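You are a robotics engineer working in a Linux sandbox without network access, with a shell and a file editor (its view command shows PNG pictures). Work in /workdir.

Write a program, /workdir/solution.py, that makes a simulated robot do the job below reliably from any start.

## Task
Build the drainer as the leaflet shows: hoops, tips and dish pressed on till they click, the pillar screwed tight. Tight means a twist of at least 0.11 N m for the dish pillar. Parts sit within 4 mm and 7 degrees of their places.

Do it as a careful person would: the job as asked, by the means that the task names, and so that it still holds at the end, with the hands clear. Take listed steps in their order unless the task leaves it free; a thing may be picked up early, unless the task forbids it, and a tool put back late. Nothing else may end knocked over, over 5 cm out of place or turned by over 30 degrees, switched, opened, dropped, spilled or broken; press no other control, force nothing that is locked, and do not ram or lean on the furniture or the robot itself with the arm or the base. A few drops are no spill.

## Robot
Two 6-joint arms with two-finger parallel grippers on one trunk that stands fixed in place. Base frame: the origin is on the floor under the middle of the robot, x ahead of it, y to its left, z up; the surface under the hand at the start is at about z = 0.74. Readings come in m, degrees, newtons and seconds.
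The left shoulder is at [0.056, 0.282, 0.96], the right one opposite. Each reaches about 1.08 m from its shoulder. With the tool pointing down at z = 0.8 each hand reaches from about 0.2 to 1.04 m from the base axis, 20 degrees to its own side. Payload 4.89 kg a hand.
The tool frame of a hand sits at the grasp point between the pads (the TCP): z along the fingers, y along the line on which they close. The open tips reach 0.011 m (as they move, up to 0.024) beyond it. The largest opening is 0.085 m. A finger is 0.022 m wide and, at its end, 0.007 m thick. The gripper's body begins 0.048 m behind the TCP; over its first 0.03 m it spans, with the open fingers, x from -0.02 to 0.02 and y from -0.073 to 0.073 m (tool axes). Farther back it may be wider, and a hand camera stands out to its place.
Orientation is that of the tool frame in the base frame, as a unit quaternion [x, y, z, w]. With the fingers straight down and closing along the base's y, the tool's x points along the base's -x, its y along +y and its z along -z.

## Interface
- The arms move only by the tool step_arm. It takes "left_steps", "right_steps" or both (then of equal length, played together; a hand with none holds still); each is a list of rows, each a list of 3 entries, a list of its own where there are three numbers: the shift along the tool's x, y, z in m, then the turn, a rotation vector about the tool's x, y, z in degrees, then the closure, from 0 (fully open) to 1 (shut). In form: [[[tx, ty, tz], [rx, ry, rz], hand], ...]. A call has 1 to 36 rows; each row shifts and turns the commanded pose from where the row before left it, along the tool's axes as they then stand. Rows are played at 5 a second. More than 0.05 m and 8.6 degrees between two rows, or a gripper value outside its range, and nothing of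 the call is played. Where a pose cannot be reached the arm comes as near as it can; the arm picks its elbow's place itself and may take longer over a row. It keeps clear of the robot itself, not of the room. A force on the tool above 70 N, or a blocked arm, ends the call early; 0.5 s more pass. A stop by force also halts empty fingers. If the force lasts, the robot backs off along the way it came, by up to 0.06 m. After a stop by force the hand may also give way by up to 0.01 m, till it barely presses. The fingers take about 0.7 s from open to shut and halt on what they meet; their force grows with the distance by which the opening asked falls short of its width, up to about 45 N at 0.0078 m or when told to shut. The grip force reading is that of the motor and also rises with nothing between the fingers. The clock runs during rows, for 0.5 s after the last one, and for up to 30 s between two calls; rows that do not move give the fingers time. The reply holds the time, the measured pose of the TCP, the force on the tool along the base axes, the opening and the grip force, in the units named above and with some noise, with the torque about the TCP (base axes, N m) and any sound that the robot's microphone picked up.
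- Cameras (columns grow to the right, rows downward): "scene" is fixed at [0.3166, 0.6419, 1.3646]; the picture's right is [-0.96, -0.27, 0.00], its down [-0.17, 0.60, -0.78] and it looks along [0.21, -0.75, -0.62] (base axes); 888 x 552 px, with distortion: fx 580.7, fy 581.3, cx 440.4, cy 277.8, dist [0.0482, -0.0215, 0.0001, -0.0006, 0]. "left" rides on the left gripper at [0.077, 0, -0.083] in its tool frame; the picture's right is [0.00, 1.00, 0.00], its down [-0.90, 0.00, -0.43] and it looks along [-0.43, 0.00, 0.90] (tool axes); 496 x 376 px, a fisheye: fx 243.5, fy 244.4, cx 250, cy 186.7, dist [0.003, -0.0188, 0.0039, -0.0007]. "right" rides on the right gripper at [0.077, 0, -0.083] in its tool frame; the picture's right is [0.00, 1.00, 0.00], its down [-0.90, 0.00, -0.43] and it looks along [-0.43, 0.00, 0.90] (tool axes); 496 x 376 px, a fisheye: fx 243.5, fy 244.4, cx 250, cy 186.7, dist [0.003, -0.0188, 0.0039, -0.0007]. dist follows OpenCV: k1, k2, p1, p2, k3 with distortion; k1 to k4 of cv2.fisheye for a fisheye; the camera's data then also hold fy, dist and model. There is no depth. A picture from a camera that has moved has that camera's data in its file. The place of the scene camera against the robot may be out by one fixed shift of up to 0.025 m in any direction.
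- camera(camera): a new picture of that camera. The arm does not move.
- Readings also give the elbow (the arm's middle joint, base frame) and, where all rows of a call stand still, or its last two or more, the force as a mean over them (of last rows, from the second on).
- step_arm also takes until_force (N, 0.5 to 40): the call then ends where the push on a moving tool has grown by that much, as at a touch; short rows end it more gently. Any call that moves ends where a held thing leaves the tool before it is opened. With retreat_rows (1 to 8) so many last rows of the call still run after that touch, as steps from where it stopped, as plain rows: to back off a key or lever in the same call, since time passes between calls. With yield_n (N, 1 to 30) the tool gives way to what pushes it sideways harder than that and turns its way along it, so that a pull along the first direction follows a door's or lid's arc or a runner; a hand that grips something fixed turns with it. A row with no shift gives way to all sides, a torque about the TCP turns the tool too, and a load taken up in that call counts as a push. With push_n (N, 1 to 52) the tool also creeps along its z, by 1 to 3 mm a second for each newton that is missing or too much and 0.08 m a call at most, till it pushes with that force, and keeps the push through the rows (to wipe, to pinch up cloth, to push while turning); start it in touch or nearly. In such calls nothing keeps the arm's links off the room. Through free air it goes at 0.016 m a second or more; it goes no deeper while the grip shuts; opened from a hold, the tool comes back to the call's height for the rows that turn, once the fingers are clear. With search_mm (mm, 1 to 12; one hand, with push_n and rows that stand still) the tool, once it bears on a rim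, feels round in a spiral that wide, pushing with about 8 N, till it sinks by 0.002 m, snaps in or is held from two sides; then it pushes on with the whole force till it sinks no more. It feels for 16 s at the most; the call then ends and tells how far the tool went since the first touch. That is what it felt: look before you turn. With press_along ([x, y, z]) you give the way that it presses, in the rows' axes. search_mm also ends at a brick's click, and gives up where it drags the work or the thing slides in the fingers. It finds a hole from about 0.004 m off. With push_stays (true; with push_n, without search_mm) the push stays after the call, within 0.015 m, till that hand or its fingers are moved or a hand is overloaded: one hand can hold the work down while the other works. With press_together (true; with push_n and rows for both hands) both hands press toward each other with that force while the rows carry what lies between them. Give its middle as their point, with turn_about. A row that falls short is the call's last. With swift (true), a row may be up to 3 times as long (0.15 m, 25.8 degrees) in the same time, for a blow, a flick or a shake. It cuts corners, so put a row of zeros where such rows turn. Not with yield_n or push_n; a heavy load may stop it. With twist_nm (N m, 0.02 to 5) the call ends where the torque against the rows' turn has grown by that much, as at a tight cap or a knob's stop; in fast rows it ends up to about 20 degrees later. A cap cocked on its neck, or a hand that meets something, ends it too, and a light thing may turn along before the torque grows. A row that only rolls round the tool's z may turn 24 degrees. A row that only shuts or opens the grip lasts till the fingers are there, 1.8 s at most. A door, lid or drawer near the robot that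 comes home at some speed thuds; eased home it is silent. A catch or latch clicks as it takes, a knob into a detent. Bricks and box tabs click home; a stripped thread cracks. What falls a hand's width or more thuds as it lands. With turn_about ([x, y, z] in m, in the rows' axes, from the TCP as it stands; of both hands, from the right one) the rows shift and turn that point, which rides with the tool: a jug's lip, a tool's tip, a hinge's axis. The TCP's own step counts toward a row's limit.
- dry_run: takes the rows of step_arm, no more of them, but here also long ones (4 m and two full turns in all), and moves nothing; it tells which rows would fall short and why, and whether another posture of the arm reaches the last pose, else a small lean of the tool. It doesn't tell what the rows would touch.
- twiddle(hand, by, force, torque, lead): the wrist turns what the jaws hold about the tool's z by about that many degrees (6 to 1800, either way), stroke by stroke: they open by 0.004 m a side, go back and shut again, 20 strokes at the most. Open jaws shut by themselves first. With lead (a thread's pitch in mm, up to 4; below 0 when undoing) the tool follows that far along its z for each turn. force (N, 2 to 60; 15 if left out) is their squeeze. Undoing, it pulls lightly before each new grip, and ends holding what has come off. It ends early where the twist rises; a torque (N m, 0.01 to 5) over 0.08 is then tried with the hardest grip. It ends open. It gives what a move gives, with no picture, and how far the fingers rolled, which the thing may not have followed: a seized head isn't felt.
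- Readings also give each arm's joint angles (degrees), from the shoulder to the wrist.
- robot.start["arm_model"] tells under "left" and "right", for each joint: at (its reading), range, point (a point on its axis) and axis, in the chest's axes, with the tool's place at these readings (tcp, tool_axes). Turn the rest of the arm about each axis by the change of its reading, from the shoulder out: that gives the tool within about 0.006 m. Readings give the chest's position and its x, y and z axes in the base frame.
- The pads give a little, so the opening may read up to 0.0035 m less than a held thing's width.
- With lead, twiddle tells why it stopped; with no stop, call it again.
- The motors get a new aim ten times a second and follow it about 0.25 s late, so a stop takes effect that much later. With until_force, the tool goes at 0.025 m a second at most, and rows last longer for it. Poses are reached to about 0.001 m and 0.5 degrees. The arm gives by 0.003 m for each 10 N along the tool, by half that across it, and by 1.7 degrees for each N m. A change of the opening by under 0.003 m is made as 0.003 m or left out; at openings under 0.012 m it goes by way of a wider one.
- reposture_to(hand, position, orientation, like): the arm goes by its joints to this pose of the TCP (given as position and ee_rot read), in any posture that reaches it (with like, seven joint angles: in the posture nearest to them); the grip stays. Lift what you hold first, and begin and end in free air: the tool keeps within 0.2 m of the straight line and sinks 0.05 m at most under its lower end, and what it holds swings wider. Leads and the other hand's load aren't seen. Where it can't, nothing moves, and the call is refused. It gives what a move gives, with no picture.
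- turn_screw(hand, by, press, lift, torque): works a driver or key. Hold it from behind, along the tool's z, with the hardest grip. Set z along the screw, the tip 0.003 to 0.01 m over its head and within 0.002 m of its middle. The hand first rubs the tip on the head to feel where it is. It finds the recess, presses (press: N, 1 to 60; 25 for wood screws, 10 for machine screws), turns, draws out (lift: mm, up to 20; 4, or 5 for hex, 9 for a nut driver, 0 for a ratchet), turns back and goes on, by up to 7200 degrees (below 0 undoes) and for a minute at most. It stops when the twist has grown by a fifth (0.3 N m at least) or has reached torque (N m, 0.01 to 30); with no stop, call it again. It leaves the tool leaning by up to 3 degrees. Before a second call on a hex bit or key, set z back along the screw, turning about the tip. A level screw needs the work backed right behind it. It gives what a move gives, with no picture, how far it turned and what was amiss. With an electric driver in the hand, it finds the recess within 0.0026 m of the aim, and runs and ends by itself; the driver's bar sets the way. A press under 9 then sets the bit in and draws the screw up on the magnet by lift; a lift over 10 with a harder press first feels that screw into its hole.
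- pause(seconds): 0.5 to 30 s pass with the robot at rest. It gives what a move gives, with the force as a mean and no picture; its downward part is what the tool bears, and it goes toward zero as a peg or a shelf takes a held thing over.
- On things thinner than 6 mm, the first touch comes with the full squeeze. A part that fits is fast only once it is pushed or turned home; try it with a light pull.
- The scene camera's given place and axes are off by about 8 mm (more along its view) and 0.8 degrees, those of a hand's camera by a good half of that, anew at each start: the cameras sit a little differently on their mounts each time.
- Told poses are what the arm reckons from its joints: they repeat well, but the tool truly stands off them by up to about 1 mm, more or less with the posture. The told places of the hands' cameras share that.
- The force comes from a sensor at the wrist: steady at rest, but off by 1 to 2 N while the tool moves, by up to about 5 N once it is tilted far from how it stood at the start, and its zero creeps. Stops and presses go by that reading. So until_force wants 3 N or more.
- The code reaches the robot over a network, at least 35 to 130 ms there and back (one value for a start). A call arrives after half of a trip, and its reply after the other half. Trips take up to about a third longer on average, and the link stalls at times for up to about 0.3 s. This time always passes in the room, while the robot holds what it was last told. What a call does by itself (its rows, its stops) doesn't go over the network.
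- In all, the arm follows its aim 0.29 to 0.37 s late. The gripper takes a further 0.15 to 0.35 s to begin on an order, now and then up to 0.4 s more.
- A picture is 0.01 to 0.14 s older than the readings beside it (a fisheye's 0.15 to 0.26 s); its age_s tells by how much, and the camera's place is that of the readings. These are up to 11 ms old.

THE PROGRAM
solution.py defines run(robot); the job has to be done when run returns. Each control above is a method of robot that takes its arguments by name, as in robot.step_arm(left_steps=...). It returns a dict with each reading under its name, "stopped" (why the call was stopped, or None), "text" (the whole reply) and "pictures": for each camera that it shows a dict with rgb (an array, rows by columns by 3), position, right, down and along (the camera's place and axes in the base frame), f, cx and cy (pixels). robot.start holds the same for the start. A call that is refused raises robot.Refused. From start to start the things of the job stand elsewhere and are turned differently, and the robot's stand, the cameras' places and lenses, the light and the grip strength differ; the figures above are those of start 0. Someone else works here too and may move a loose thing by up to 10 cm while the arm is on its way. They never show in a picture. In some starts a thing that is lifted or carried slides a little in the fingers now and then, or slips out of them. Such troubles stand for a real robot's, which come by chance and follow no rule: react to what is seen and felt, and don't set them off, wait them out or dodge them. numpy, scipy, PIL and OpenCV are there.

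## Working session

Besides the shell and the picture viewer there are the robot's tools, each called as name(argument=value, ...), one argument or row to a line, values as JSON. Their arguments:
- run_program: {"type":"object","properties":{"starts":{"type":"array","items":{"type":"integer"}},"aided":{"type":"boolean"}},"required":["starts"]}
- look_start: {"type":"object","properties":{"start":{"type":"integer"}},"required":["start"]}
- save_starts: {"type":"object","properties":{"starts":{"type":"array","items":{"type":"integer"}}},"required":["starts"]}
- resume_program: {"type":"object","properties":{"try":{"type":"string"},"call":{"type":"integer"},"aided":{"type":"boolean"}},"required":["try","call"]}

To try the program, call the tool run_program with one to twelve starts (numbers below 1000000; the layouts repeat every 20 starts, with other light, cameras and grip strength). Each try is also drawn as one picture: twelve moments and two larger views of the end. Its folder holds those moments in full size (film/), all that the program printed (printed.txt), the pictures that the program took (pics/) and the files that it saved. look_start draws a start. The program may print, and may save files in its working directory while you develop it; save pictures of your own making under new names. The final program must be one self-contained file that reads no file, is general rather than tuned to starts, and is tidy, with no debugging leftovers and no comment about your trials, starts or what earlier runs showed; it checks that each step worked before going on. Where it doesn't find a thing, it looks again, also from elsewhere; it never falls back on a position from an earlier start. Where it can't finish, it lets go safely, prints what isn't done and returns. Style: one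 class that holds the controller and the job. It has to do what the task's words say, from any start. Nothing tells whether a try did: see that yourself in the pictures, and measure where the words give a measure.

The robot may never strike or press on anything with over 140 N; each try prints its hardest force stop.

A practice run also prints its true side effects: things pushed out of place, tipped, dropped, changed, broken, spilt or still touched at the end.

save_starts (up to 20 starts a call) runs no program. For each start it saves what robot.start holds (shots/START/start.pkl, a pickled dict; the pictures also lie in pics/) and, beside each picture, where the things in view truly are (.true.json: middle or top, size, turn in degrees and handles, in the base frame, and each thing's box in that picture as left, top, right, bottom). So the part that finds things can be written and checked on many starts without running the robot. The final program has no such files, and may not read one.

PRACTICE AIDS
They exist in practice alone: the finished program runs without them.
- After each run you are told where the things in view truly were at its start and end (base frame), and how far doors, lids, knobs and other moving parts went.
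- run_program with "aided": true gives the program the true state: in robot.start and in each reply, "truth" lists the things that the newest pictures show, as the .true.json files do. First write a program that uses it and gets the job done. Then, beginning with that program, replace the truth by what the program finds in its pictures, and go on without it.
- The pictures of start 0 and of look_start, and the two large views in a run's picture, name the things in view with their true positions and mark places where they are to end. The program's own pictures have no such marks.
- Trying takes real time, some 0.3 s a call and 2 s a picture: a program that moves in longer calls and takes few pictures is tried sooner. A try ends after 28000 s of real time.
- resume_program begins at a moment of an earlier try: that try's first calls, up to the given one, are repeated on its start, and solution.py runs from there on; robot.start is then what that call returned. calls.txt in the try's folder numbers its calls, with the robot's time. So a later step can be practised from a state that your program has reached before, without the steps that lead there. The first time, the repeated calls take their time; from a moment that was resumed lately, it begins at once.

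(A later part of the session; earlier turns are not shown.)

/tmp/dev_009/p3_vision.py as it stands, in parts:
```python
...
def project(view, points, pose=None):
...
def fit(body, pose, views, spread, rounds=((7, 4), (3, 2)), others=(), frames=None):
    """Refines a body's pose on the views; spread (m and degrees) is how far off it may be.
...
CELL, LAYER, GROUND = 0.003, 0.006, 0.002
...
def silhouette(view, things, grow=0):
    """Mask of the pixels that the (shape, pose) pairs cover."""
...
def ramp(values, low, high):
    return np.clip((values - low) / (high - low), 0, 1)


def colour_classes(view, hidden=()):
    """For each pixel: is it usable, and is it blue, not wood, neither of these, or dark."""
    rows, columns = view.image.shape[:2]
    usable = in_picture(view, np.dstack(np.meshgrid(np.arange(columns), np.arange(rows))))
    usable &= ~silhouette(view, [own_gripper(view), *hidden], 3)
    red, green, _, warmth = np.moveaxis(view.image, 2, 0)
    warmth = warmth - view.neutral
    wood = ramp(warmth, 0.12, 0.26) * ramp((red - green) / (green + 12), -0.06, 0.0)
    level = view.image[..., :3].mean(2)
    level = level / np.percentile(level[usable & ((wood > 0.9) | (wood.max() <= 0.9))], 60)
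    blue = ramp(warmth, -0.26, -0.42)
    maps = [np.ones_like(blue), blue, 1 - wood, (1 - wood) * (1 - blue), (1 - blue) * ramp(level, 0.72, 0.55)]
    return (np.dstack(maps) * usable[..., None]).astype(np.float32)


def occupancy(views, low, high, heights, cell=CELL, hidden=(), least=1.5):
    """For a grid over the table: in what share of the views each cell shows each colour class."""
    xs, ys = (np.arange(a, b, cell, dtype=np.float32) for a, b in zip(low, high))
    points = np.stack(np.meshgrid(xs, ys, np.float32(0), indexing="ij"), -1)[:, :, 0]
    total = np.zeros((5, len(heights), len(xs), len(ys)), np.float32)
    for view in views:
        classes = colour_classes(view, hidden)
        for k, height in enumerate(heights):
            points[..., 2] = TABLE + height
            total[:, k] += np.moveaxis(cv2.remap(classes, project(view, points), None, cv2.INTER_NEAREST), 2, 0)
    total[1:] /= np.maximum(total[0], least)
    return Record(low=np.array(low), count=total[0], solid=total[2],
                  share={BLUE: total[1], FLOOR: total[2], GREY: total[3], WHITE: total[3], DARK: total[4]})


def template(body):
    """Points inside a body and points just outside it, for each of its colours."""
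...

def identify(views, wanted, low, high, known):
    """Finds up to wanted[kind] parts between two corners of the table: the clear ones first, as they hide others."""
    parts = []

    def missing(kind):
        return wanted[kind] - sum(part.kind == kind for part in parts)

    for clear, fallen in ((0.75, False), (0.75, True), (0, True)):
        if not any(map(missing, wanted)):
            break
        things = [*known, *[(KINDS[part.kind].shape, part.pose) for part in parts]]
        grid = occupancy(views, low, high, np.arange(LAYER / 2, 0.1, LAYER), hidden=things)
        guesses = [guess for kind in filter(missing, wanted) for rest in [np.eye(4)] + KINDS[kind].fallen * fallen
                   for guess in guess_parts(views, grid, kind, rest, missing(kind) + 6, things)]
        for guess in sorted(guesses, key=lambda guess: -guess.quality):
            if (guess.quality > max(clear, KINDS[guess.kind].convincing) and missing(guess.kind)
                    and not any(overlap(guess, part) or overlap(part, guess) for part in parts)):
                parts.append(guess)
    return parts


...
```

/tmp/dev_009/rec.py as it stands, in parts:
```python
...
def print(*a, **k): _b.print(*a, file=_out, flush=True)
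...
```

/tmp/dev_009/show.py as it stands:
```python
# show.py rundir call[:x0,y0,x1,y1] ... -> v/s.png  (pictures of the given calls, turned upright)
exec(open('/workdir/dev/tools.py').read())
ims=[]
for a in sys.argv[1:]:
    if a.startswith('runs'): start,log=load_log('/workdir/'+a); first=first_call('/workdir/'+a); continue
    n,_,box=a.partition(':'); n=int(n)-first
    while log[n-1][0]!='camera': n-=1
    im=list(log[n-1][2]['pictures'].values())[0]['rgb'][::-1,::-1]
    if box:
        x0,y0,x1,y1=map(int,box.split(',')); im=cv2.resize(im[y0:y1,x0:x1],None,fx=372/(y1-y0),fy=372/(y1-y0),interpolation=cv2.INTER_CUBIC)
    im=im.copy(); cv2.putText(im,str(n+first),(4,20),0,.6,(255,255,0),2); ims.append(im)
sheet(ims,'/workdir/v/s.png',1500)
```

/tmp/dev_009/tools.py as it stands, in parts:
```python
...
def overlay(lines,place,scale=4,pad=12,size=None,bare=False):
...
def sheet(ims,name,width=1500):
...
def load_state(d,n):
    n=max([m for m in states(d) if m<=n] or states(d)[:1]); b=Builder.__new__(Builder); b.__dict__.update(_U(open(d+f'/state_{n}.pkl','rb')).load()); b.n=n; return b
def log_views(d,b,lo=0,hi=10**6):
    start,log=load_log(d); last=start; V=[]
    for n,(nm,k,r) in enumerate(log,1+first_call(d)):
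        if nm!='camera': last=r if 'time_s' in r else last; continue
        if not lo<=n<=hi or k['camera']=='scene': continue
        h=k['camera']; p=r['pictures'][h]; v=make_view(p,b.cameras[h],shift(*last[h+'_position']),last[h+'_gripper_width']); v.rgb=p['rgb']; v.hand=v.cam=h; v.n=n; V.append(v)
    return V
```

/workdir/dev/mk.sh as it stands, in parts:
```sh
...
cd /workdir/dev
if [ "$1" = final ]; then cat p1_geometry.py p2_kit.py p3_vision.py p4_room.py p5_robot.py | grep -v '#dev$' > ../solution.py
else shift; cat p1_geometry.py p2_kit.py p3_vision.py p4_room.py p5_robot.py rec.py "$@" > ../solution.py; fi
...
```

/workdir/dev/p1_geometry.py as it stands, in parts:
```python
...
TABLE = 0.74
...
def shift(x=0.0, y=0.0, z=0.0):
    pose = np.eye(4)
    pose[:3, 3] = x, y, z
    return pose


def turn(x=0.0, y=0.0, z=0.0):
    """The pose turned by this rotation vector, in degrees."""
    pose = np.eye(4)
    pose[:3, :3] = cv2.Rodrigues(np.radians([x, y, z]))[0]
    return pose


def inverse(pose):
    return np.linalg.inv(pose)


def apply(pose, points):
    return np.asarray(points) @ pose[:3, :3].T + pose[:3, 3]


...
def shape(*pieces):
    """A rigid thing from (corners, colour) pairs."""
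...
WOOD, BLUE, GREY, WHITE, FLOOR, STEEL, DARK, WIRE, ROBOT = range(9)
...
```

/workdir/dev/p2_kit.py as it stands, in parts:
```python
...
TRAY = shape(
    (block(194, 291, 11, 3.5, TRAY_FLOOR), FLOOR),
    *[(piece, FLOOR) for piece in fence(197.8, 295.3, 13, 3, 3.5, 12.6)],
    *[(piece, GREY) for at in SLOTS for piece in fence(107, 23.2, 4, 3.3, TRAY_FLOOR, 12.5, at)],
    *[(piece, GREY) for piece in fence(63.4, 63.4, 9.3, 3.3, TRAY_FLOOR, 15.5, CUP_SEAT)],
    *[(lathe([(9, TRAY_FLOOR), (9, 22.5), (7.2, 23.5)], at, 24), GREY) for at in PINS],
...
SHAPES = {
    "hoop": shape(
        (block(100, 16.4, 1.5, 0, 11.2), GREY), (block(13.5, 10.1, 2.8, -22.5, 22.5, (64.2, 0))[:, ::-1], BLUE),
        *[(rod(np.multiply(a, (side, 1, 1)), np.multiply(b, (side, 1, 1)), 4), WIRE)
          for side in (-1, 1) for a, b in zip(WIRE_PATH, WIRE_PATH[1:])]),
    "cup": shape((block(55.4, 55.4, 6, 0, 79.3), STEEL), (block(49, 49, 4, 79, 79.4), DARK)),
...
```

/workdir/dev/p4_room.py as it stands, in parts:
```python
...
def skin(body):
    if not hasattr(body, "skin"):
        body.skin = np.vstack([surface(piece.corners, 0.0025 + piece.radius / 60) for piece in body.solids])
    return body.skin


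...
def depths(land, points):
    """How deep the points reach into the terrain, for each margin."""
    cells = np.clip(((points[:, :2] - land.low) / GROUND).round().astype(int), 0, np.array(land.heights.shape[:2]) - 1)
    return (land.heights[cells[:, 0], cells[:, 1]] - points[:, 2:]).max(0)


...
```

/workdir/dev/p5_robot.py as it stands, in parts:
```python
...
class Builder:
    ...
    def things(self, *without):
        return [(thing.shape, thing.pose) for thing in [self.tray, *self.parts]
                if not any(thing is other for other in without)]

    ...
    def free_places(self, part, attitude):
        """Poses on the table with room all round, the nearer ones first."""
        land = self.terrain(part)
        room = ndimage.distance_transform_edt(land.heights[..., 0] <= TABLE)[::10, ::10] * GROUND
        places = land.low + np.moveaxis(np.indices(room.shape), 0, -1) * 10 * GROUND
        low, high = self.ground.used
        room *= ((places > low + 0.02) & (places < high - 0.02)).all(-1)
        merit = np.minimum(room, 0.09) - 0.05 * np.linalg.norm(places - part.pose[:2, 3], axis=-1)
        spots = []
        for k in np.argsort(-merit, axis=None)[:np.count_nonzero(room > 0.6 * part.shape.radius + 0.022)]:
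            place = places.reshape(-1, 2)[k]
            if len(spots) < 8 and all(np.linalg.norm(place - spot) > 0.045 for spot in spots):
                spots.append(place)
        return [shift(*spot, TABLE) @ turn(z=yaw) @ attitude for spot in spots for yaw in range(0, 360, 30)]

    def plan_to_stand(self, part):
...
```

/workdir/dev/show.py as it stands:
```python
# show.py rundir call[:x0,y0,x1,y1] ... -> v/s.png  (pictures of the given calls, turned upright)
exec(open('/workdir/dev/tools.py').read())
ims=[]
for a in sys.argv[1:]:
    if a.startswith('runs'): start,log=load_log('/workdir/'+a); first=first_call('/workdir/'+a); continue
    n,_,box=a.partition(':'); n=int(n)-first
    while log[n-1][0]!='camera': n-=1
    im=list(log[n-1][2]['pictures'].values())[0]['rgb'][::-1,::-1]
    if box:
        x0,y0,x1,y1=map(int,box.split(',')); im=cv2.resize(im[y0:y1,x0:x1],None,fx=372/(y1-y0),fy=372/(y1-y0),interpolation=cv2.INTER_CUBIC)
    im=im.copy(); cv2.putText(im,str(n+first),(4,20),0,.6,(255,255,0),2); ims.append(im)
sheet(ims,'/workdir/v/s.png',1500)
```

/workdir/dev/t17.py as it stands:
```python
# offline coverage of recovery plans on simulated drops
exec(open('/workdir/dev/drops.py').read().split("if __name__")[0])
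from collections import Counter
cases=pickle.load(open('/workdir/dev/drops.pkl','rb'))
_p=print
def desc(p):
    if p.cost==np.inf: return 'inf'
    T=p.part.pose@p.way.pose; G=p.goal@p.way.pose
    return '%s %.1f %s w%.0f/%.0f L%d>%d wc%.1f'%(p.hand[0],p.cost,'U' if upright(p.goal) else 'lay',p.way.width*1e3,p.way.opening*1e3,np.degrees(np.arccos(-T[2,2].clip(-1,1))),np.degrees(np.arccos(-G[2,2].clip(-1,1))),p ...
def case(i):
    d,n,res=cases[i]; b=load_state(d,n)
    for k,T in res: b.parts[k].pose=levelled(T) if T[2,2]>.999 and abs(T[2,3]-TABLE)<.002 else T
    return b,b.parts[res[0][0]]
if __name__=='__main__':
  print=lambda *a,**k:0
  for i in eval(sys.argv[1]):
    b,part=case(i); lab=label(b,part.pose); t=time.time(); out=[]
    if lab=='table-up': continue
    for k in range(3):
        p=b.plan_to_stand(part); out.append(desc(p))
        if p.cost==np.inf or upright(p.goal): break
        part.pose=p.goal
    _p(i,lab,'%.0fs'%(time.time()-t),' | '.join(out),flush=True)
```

```bash
cd /workdir; python - <<'EOF'
s=open('dev/p5_robot.py').read()
a='''        for k in np.argsort(-merit, axis=None)[:np.count_nonzero(room > 0.6 * part.shape.radius + 0.022)]:
'''
assert a in s
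s=s.replace(a,'''        for k in np.argsort(-merit, axis=None)[:np.count_nonzero(room > 0.03)]:
''')
a='''        return [shift(*spot, TABLE) @ turn(z=yaw) @ attitude for spot in spots for yaw in range(0, 360, 30)]
'''
assert a in s
s=s.replace(a,'''        poses = [shift(*spot, TABLE) @ turn(z=yaw) @ attitude for spot in spots for yaw in range(0, 360, 30)]
        return [pose for pose in poses if depths(land, apply(pose, skin(part.shape)))[3] < 0]
''')
open('dev/p5_robot.py','w').write(s)
EOF
python dev/t17.py "[93,179]"; grep -n "slipped" -B3 -A6 runs/007_start*/printed.txt runs/007_start*/log.txt 2>/dev/null | cut -c1-170 | head -60; ls runs/007_start1 runs/007_start3; python dev/show.py runs/007_start1 149 153 157 runs/007_start3 71 75 79
```

```text
93 tray-up 6s l 0.2 U w10/20 L0>0 wc0.0
179 tray-flat 4s l 4.5 U w4/16 L55>30 wc2.3
runs/007_start1/printed.txt-1-105 the hoop does not go in
runs/007_start1/printed.txt:2:146 the hoop slipped out of the fingers
runs/007_start1/printed.txt-3-END hhhh mishaps 2
runs/007_start1/printed.txt-4-real 737 s, cpu 15 s, calls 159, 278 MB
--
runs/007_start3/printed.txt:1:68 the hoop slipped out of the fingers
runs/007_start3/printed.txt-2-END h mishaps 1
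runs/007_start3/printed.txt-3-real 380 s, cpu 11 s, calls 81, 278 MB
--
runs/007_start1/log.txt-91-   confirm hoop 0.92 276 [0.  0.2 0. ]
runs/007_start1/log.txt-92-   held 0.93 209 [-0.  -0.2 -0.1  0.1 -0.   0.5] | wide 0.92 203 [-0.  -0.2 -0.9  0.1 -0.8  0.3] 0.01 
runs/007_start1/log.txt-93-      #146 step_arm {} 260.2 ['stopped in row 18 (left hand): the held thing left the tool; the commanded pose is now the']
runs/007_start1/log.txt:94:Mishap: the hoop slipped out of the fingers
runs/007_start1/log.txt-95-== checkpoint 146
runs/007_start1/log.txt-96-search [0.667 0.118] {'hoop': 1}
runs/007_start1/log.txt-97-   tray 0.72 11451 [ 0.06 -0.1  -0.08  0.02 -0.21  0.05]
runs/007_start1/log.txt-98-   confirm peg 0.91 553 [-0.1  0.1  0. ]
runs/007_start1/log.txt-99-   confirm tip 0.94 225 [-0.1  0.2  0. ]
runs/007_start1/log.txt-100-   confirm hoop 0.96 751 [0.4 0.4 0. ]
--
runs/007_start3/log.txt-36-   confirm hoop 0.94 373 [0.9 0.4 0. ]
runs/007_start3/log.txt-37-   held 0.92 201 [-0.4 -0.2 -0.1  0.3 -0.1  0.4] | wide 0.89 201 [-0.3 -0.1 -1.4  0.2 -1.   0.3] 0.01 
runs/007_start3/log.txt-38-      #68 step_arm {} 123.0 ['stopped in row 12 (left hand): the held thing left the tool; the commanded pose is now the']
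runs/007_start3/log.txt:39:Mishap: the hoop slipped out of the fingers
runs/007_start3/log.txt-40-== checkpoint 68
runs/007_start3/log.txt-41-search [0.598 0.104] {'hoop': 1}
runs/007_start3/log.txt-42-   tray 0.82 14830 [ 0.16 -0.68  0.04 -0.05 -0.01 -0.09]
runs/007_start3/log.txt-43-   confirm peg 0.93 543 [-0.1 -0.3  0. ]
runs/007_start3/log.txt-44-   confirm tip 0.88 232 [0.5 0.5 0. ]
runs/007_start3/log.txt-45-   confirm hoop 0.95 637 [-0.   0.5  0. ]
runs/007_start1:
calls.txt
film
film.png
log.pkl
log.txt
pics
printed.txt
solution.py
state_105.pkl
state_122.pkl
state_138.pkl
state_146.pkl
state_157.pkl
state_46.pkl
state_61.pkl
state_77.pkl
state_92.pkl

runs/007_start3:
calls.txt
film
film.png
log.pkl
log.txt
pics
printed.txt
solution.py
state_45.pkl
state_60.pkl
state_68.pkl
state_79.pkl
```

View /workdir/v/s.png

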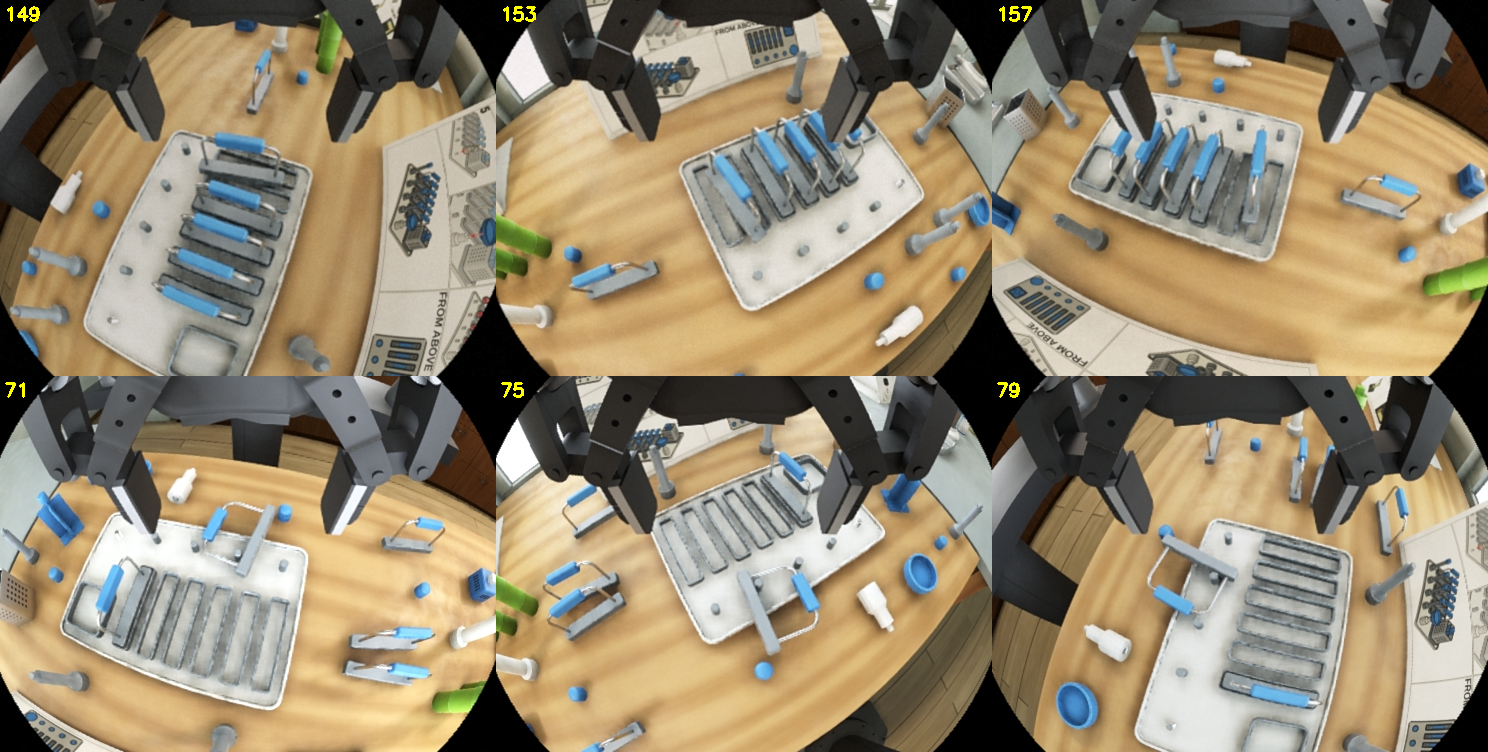

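```bash
cd /workdir/dev; python - <<'EOF'
s=open('p3_vision.py').read()
def sub(a,b):
    global s
    assert s.count(a)==1,(s.count(a),a)
    s=s.replace(a,b)
sub('''def colour_classes(view, hidden=()):
    """For each pixel: is it usable, and is it blue, not wood, neither of these, or dark."""
''','''def colour_classes(view, hidden=(), tray=None):
    """For each pixel: is it usable, and is it blue, not wood, neither of these nor the tray's floor, or dark."""
''')
sub('''    maps = [np.ones_like(blue), blue, 1 - wood, (1 - wood) * (1 - blue), (1 - blue) * ramp(level, 0.72, 0.55)]
''','''    plain = (1 - wood) * (1 - blue)
    floor = tray is not None and silhouette(view, [(TRAY, tray)]) & usable
    if np.any(floor):
        plain[floor] *= ramp(np.abs(level[floor] / np.percentile(level[floor], 70) - 1), 0.1, 0.25)
    maps = [np.ones_like(blue), blue, 1 - wood, plain, (1 - blue) * ramp(level, 0.72, 0.55)]
''')
sub('''def occupancy(views, low, high, heights, cell=CELL, hidden=(), least=1.5):''','''def occupancy(views, low, high, heights, cell=CELL, hidden=(), least=1.5, tray=None):''')
sub('''classes = colour_classes(view, hidden)''','''classes = colour_classes(view, hidden, tray)''')
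sub('''def identify(views''','''def volume(views, low, high, known):
    """Grids over the table, by x, y and z: the colours that the known things leave open, and the room that they take."""
    heights, origin = np.arange(-CELL / 2, 0.15, CELL), np.array([*low - CELL / 2, TABLE - CELL])
    blues = [(Record(solids=[s for s in body.solids if s.colour == BLUE]), pose) for body, pose in known]
    shares = occupancy(views, low, high, heights, hidden=[thing for thing in known if thing[0] is not TRAY],
                       tray=next(pose for body, pose in known if body is TRAY)).share
    shares[BLUE] = occupancy(views, low, high, heights, hidden=blues).share[BLUE]
    shares = {colour: np.moveaxis(share, 0, 2) ** 2 for colour, share in shares.items()}
    edges = [corner + CELL * np.arange(size + 1) for corner, size in zip(origin, shares[BLUE].shape)]
    filled = np.histogramdd(np.vstack([apply(pose, skin(body)) for body, pose in known]), edges)[0] > 0
    taken = ndimage.binary_closing(filled, np.ones((3, 3, 1))).astype(np.float32)
    taken[..., 0] = 1
    return Record(origin=origin, shares=shares, taken=taken)


def tumbles(room, body, count):
    """The likeliest poses, in any attitude, of a body that shows its colours and lies as low as other things let it."""
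    random, points = np.random.default_rng(0), template(body)
    colour = BLUE if BLUE in points else min(points)
    anchors = points[colour][0]
    pivot, core = anchors.mean(0), np.vstack([body.middles, *[inner for inner, _ in points.values()]])

    def at(field, spots, turns, places):
        cells = (((spots - pivot) @ turns.transpose(0, 2, 1) + (places - room.origin)[:, None]) / CELL).astype(int)
        return field.ravel()[np.ravel_multi_index(np.moveaxis(cells, 2, 0), field.shape, mode="clip")].mean(1)

    def merit(turns, places):
        fill = np.mean([at(room.shares[c], inner, turns, places) - at(room.shares[c], outer, turns, places)
                        for c, (inner, outer) in points.items()], 0)
        return fill - 1.5 * at(room.taken, core, turns, places) - 2 * (places + turns @ (core.mean(0) - pivot))[:, 2]

    cells = np.argwhere((room.shares[colour] > 0.5) & (room.taken == 0))
    if len(cells) < 20:
        return []
    turns = Rotation.from_quat(random.normal(size=(8000, 4))).as_matrix()
    places = room.origin + CELL * (random.choice(cells, 8000) + 0.5)
    places -= np.einsum("nij,nj->ni", turns, random.choice(anchors, 8000) - pivot)
    merits = merit(turns, places)
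    for size, keep in zip(np.geomspace(1, 0.12, 70), np.geomspace(1200, 200, 70).astype(int)):
        order = np.argsort(-merits)[:keep]
        turns, places, merits = turns[order], places[order], merits[order]
        steps = size * random.normal(size=(keep, 6)) * (random.random((keep, 6)) < 0.5)
        trial = turns @ Rotation.from_rotvec(0.4 * steps[:, 3:]).as_matrix(), places + 0.006 * steps[:, :3]
        better = (trial_merits := merit(*trial)) > merits
        turns[better], places[better], merits[better] = trial[0][better], trial[1][better], trial_merits[better]
    poses, marks = [], []
    for k in np.argsort(-merits):
        pose = shift(*places[k] - turns[k] @ pivot)
        pose[:3, :3] = turns[k]
        corners = apply(pose, body.corners)
        mark = np.r_[corners.min(0), corners.max(0), pose[:3, 3]]
        if len(poses) < count and all(np.abs(mark - other).max() > 0.01 for other in marks):
            print("      merit", round(merits[k] + 2 * TABLE, 2), end="")  #dev
            poses, marks = poses + [pose], marks + [mark]
    return poses


def identify(views''')
open('p3_vision.py','w').write(s)
EOF
cat > t18.py <<'EOF'
# tumbled finder on real ring pictures
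exec(open('/workdir/dev/tools.py').read())
np.set_printoptions(suppress=True,precision=3,linewidth=200)
CASES=[('007_start1',146,157),('007_start3',68,79),('009_start4',83,94),('009_start12',112,123)]
ims=[]
for r,n,m in CASES:
    d='/workdir/runs/'+r; b=load_state(d,m); V=log_views(d,b,n,m); place=load_state(d,n).doubts[-1]
    t=time.time(); room=volume(V,place-.2,place+.2,b.things()); t1=time.time(); body=SHAPES['hoop']
    P=tumbles(room,body,10); t2=time.time(); print('\n',r,len(V),'%.1f %.1f'%(t1-t,t2-t1)); F=[]
    for p in P:
        f=fit(body,p,V,[.003]*3+[5]*3,((5,3),(2.5,2)),b.things()); F.append(f)
        print('  ',(inverse(b.tray.pose)@f.pose)[:3,3],(inverse(b.tray.pose)@f.pose)[:3,2],'q %.2f seen %d'%(f.quality,f.seen),(f.step*([1e3]*3+[1]*3)).round(1))
    print('%.1f'%(time.time()-t2))
    f=max(F,key=lambda f:f.quality); ims+=overlay(f.lines,lambda l:project(l.view,apply(f.pose,l.points)),size=295)
sheet(ims,'/workdir/v/s.png')
EOF
cd ..; python dev/t18.py
```

```text
      merit 0.5      merit 0.49      merit 0.46      merit 0.46      merit 0.45      merit 0.45      merit 0.45      merit 0.44      merit 0.44      merit 0.42
 007_start1 5 0.9 0.8
   [0.257 0.05  0.013] [-0.174  0.871  0.459] q 0.24 seen 755 [ 4.1  0.   4.  -4.7 -0.4  3.1]
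   [0.245 0.159 0.011] [ 0.017 -0.878  0.478] q 0.29 seen 681 [ 2.8  1.9  2.3  3.7 -1.8 -0.4]
   [0.029 0.088 0.021] [-0.205  0.265  0.942] q 0.45 seen 951 [-0.1  5.2 -1.   4.1  0.   3. ]
   [0.249 0.042 0.03 ] [-0.061  0.973  0.224] q 0.19 seen 787 [-1.6  1.2  1.6  0.7 -5.  -0.1]
   [0.015 0.124 0.02 ] [ 0.018 -0.287  0.958] q 0.37 seen 961 [-3.2 -1.8  0.3 -2.8  1.4  2.1]
   [0.029 0.126 0.02 ] [-0.219 -0.29   0.932] q 0.37 seen 892 [ 1.   1.1  2.4 -0.1 -2.9  1.7]
   [0.242 0.038 0.04 ] [0.05  0.998 0.044] q 0.18 seen 783 [-0.3 -2.3 -0.3  1.7 -4.  -1.1]
   [0.018 0.086 0.021] [-0.042  0.285  0.958] q 0.49 seen 981 [-0.5  4.7 -0.3  3.6  5.4  7.9]
   [0.247 0.164 0.028] [-0.025 -0.97   0.244] q 0.30 seen 711 [-1.4  0.7 -1.4 -1.7  0.1  2.8]
   [0.241 0.168 0.044] [ 0.063 -0.996 -0.07 ] q 0.36 seen 633 [-1.7  0.5 -1.9  0.4  4.2  3.6]
0.4
      merit 0.61      merit 0.58      merit 0.56      merit 0.54      merit 0.53      merit 0.53      merit 0.52      merit 0.48      merit 0.48      merit 0.47
 007_start3 5 0.6 0.8
   [-0.09   0.085  0.022] [-0.185 -0.981 -0.053] q 0.87 seen 1355 [-0.3  2.  -6.7 -3.5 13.1  2.7]
   [-0.09   0.086  0.022] [-0.184 -0.982 -0.047] q 0.88 seen 1343 [-0.1 -0.4  3.4  6.7  5.5 -1.5]
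   [-0.09   0.085  0.023] [-0.187 -0.98  -0.064] q 0.86 seen 1334 [ 0.1  3.5 -9.7 -6.  23.6  2.7]
   [-0.09   0.086  0.025] [-0.177 -0.979 -0.097] q 0.68 seen 1361 [ 12.1   1.1 -11.5  -6.5  25.   -3.7]
   [-0.09   0.085  0.023] [-0.182 -0.981 -0.064] q 0.84 seen 1380 [11.3 -2.1 -9.5 -2.  21.  -7. ]
   [-0.095  0.087  0.023] [-0.192 -0.98  -0.058] q 0.71 seen 1346 [ 1.   1.7 -2.  -0.2 10.6  6.6]
   [-0.099  0.087  0.023] [-0.156 -0.985 -0.069] q 0.57 seen 1336 [ 3.3 -0.1 -2.6  3.4 23.1 -0.8]
   [-0.101  0.089  0.033] [-0.04  -0.995 -0.092] q 0.33 seen 1210 [ 7.4  2.2 -2.3 -6.3  8.1 -1.6]
   [-0.09   0.086  0.022] [-0.184 -0.982 -0.046] q 0.87 seen 1347 [10.5 -1.7  2.1  4.1  0.1 -8.4]
   [-0.09   0.086  0.022] [-0.184 -0.982 -0.042] q 0.88 seen 1348 [-0.8  1.8  7.8 13.5 12.9  4.4]
0.4
      merit 0.47      merit 0.44      merit 0.43      merit 0.42      merit 0.41      merit 0.4      merit 0.39      merit 0.39      merit 0.39      merit 0.39
 009_start4 5 0.6 0.8
   [0.029 0.071 0.031] [ 0.004 -0.737  0.676] q 0.40 seen 1183 [-2.2 -1.2 -1.3 -3.2  1.8  0.6]
   [0.028 0.025 0.009] [ 0.007 -0.024  1.   ] q 0.77 seen 560 [ 1.8 -3.5 -5.2 -2.5 -2.1  3.8]
   [0.027 0.078 0.04 ] [ 0.028 -0.855  0.518] q 0.40 seen 1131 [-4.1 -1.1 -2.6 -5.  -2.4  5.9]
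   [0.024 0.085 0.057] [ 0.071 -0.967  0.246] q 0.31 seen 1169 [-0.2 -0.  -1.2 -2.5 -1.2 -0. ]
   [0.029 0.021 0.009] [-0.008  0.031  0.999] q 0.88 seen 561 [-2.8  3.4 -5.6  1.   2.4 -0.5]
   [0.018 0.074 0.033] [ 0.157 -0.766  0.624] q 0.29 seen 1089 [ 3.4  0.3 -3.2 -2.3 -4.8 -0.8]
   [0.023 0.087 0.067] [ 0.094 -0.99   0.104] q 0.30 seen 1152 [ 1.8  0.3 -0.7 -4.5  7.3 -1.5]
   [0.023 0.085 0.056] [ 0.066 -0.962  0.266] q 0.31 seen 1159 [-0.3  0.5  0.3 -0.6  7.6 -0.1]
   [0.03  0.075 0.036] [ 0.041 -0.813  0.581] q 0.24 seen 1135 [ 0.6 -1.1 -1.  -1.  -4.2  0.9]
   [0.014 0.085 0.07 ] [ 0.22  -0.972  0.082] q 0.27 seen 1187 [ 4.1  1.4 -0.3 -2.1  1.3 -1.4]
0.4
      merit 0.49      merit 0.43      merit 0.42      merit 0.4      merit 0.37      merit 0.35      merit 0.35      merit 0.33      merit 0.32      merit 0.32
 009_start12 5 0.6 0.8
   [0.029 0.091 0.011] [-0.012 -0.021  1.   ] q 0.72 seen 695 [-1.3 -5.3 -2.2 -5.4  0.1 -0.1]
   [0.024 0.13  0.026] [ 0.074 -0.621  0.781] q 0.41 seen 976 [-0.2 -0.9  0.5 -1.8 -0.4  1.6]
   [0.032 0.127 0.024] [-0.053 -0.578  0.814] q 0.44 seen 1015 [-2.  -1.6 -0.1 -2.5  1.1  0.4]
   [0.028 0.108 0.012] [ 0.004 -0.304  0.953] q 0.61 seen 1015 [ 0.9  5.9 -0.9  5.3 -0.4 -5.2]
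   [0.038 0.129 0.027] [-0.155 -0.628  0.762] q 0.39 seen 1036 [-5.9 -2.3  1.3 -2.2  6.8  1.5]
   [0.029 0.031 0.047] [-0.008  0.907  0.421] q 0.54 seen 803 [-4.   1.  -0.8  2.3  6.3 -0.8]
   [0.033 0.035 0.041] [-0.063  0.852  0.519] q 0.50 seen 716 [-5.2 -1.2  0.2 -0.5  8.5 -1.1]
   [0.043 0.09  0.011] [ 0.007 -0.01   1.   ] q 0.37 seen 823 [ 1.3 -2.8 -2.9 -3.6 -2.1  1.8]
   [0.021 0.032 0.045] [0.102 0.888 0.448] q 0.47 seen 632 [  4.1   0.3  -2.4   1.1 -10.5  -3. ]
   [0.027 0.14  0.036] [ 0.019 -0.793  0.609] q 0.32 seen 1419 [-0.1  0.3  1.4 -0.5  8.6 -7.3]
0.4
```

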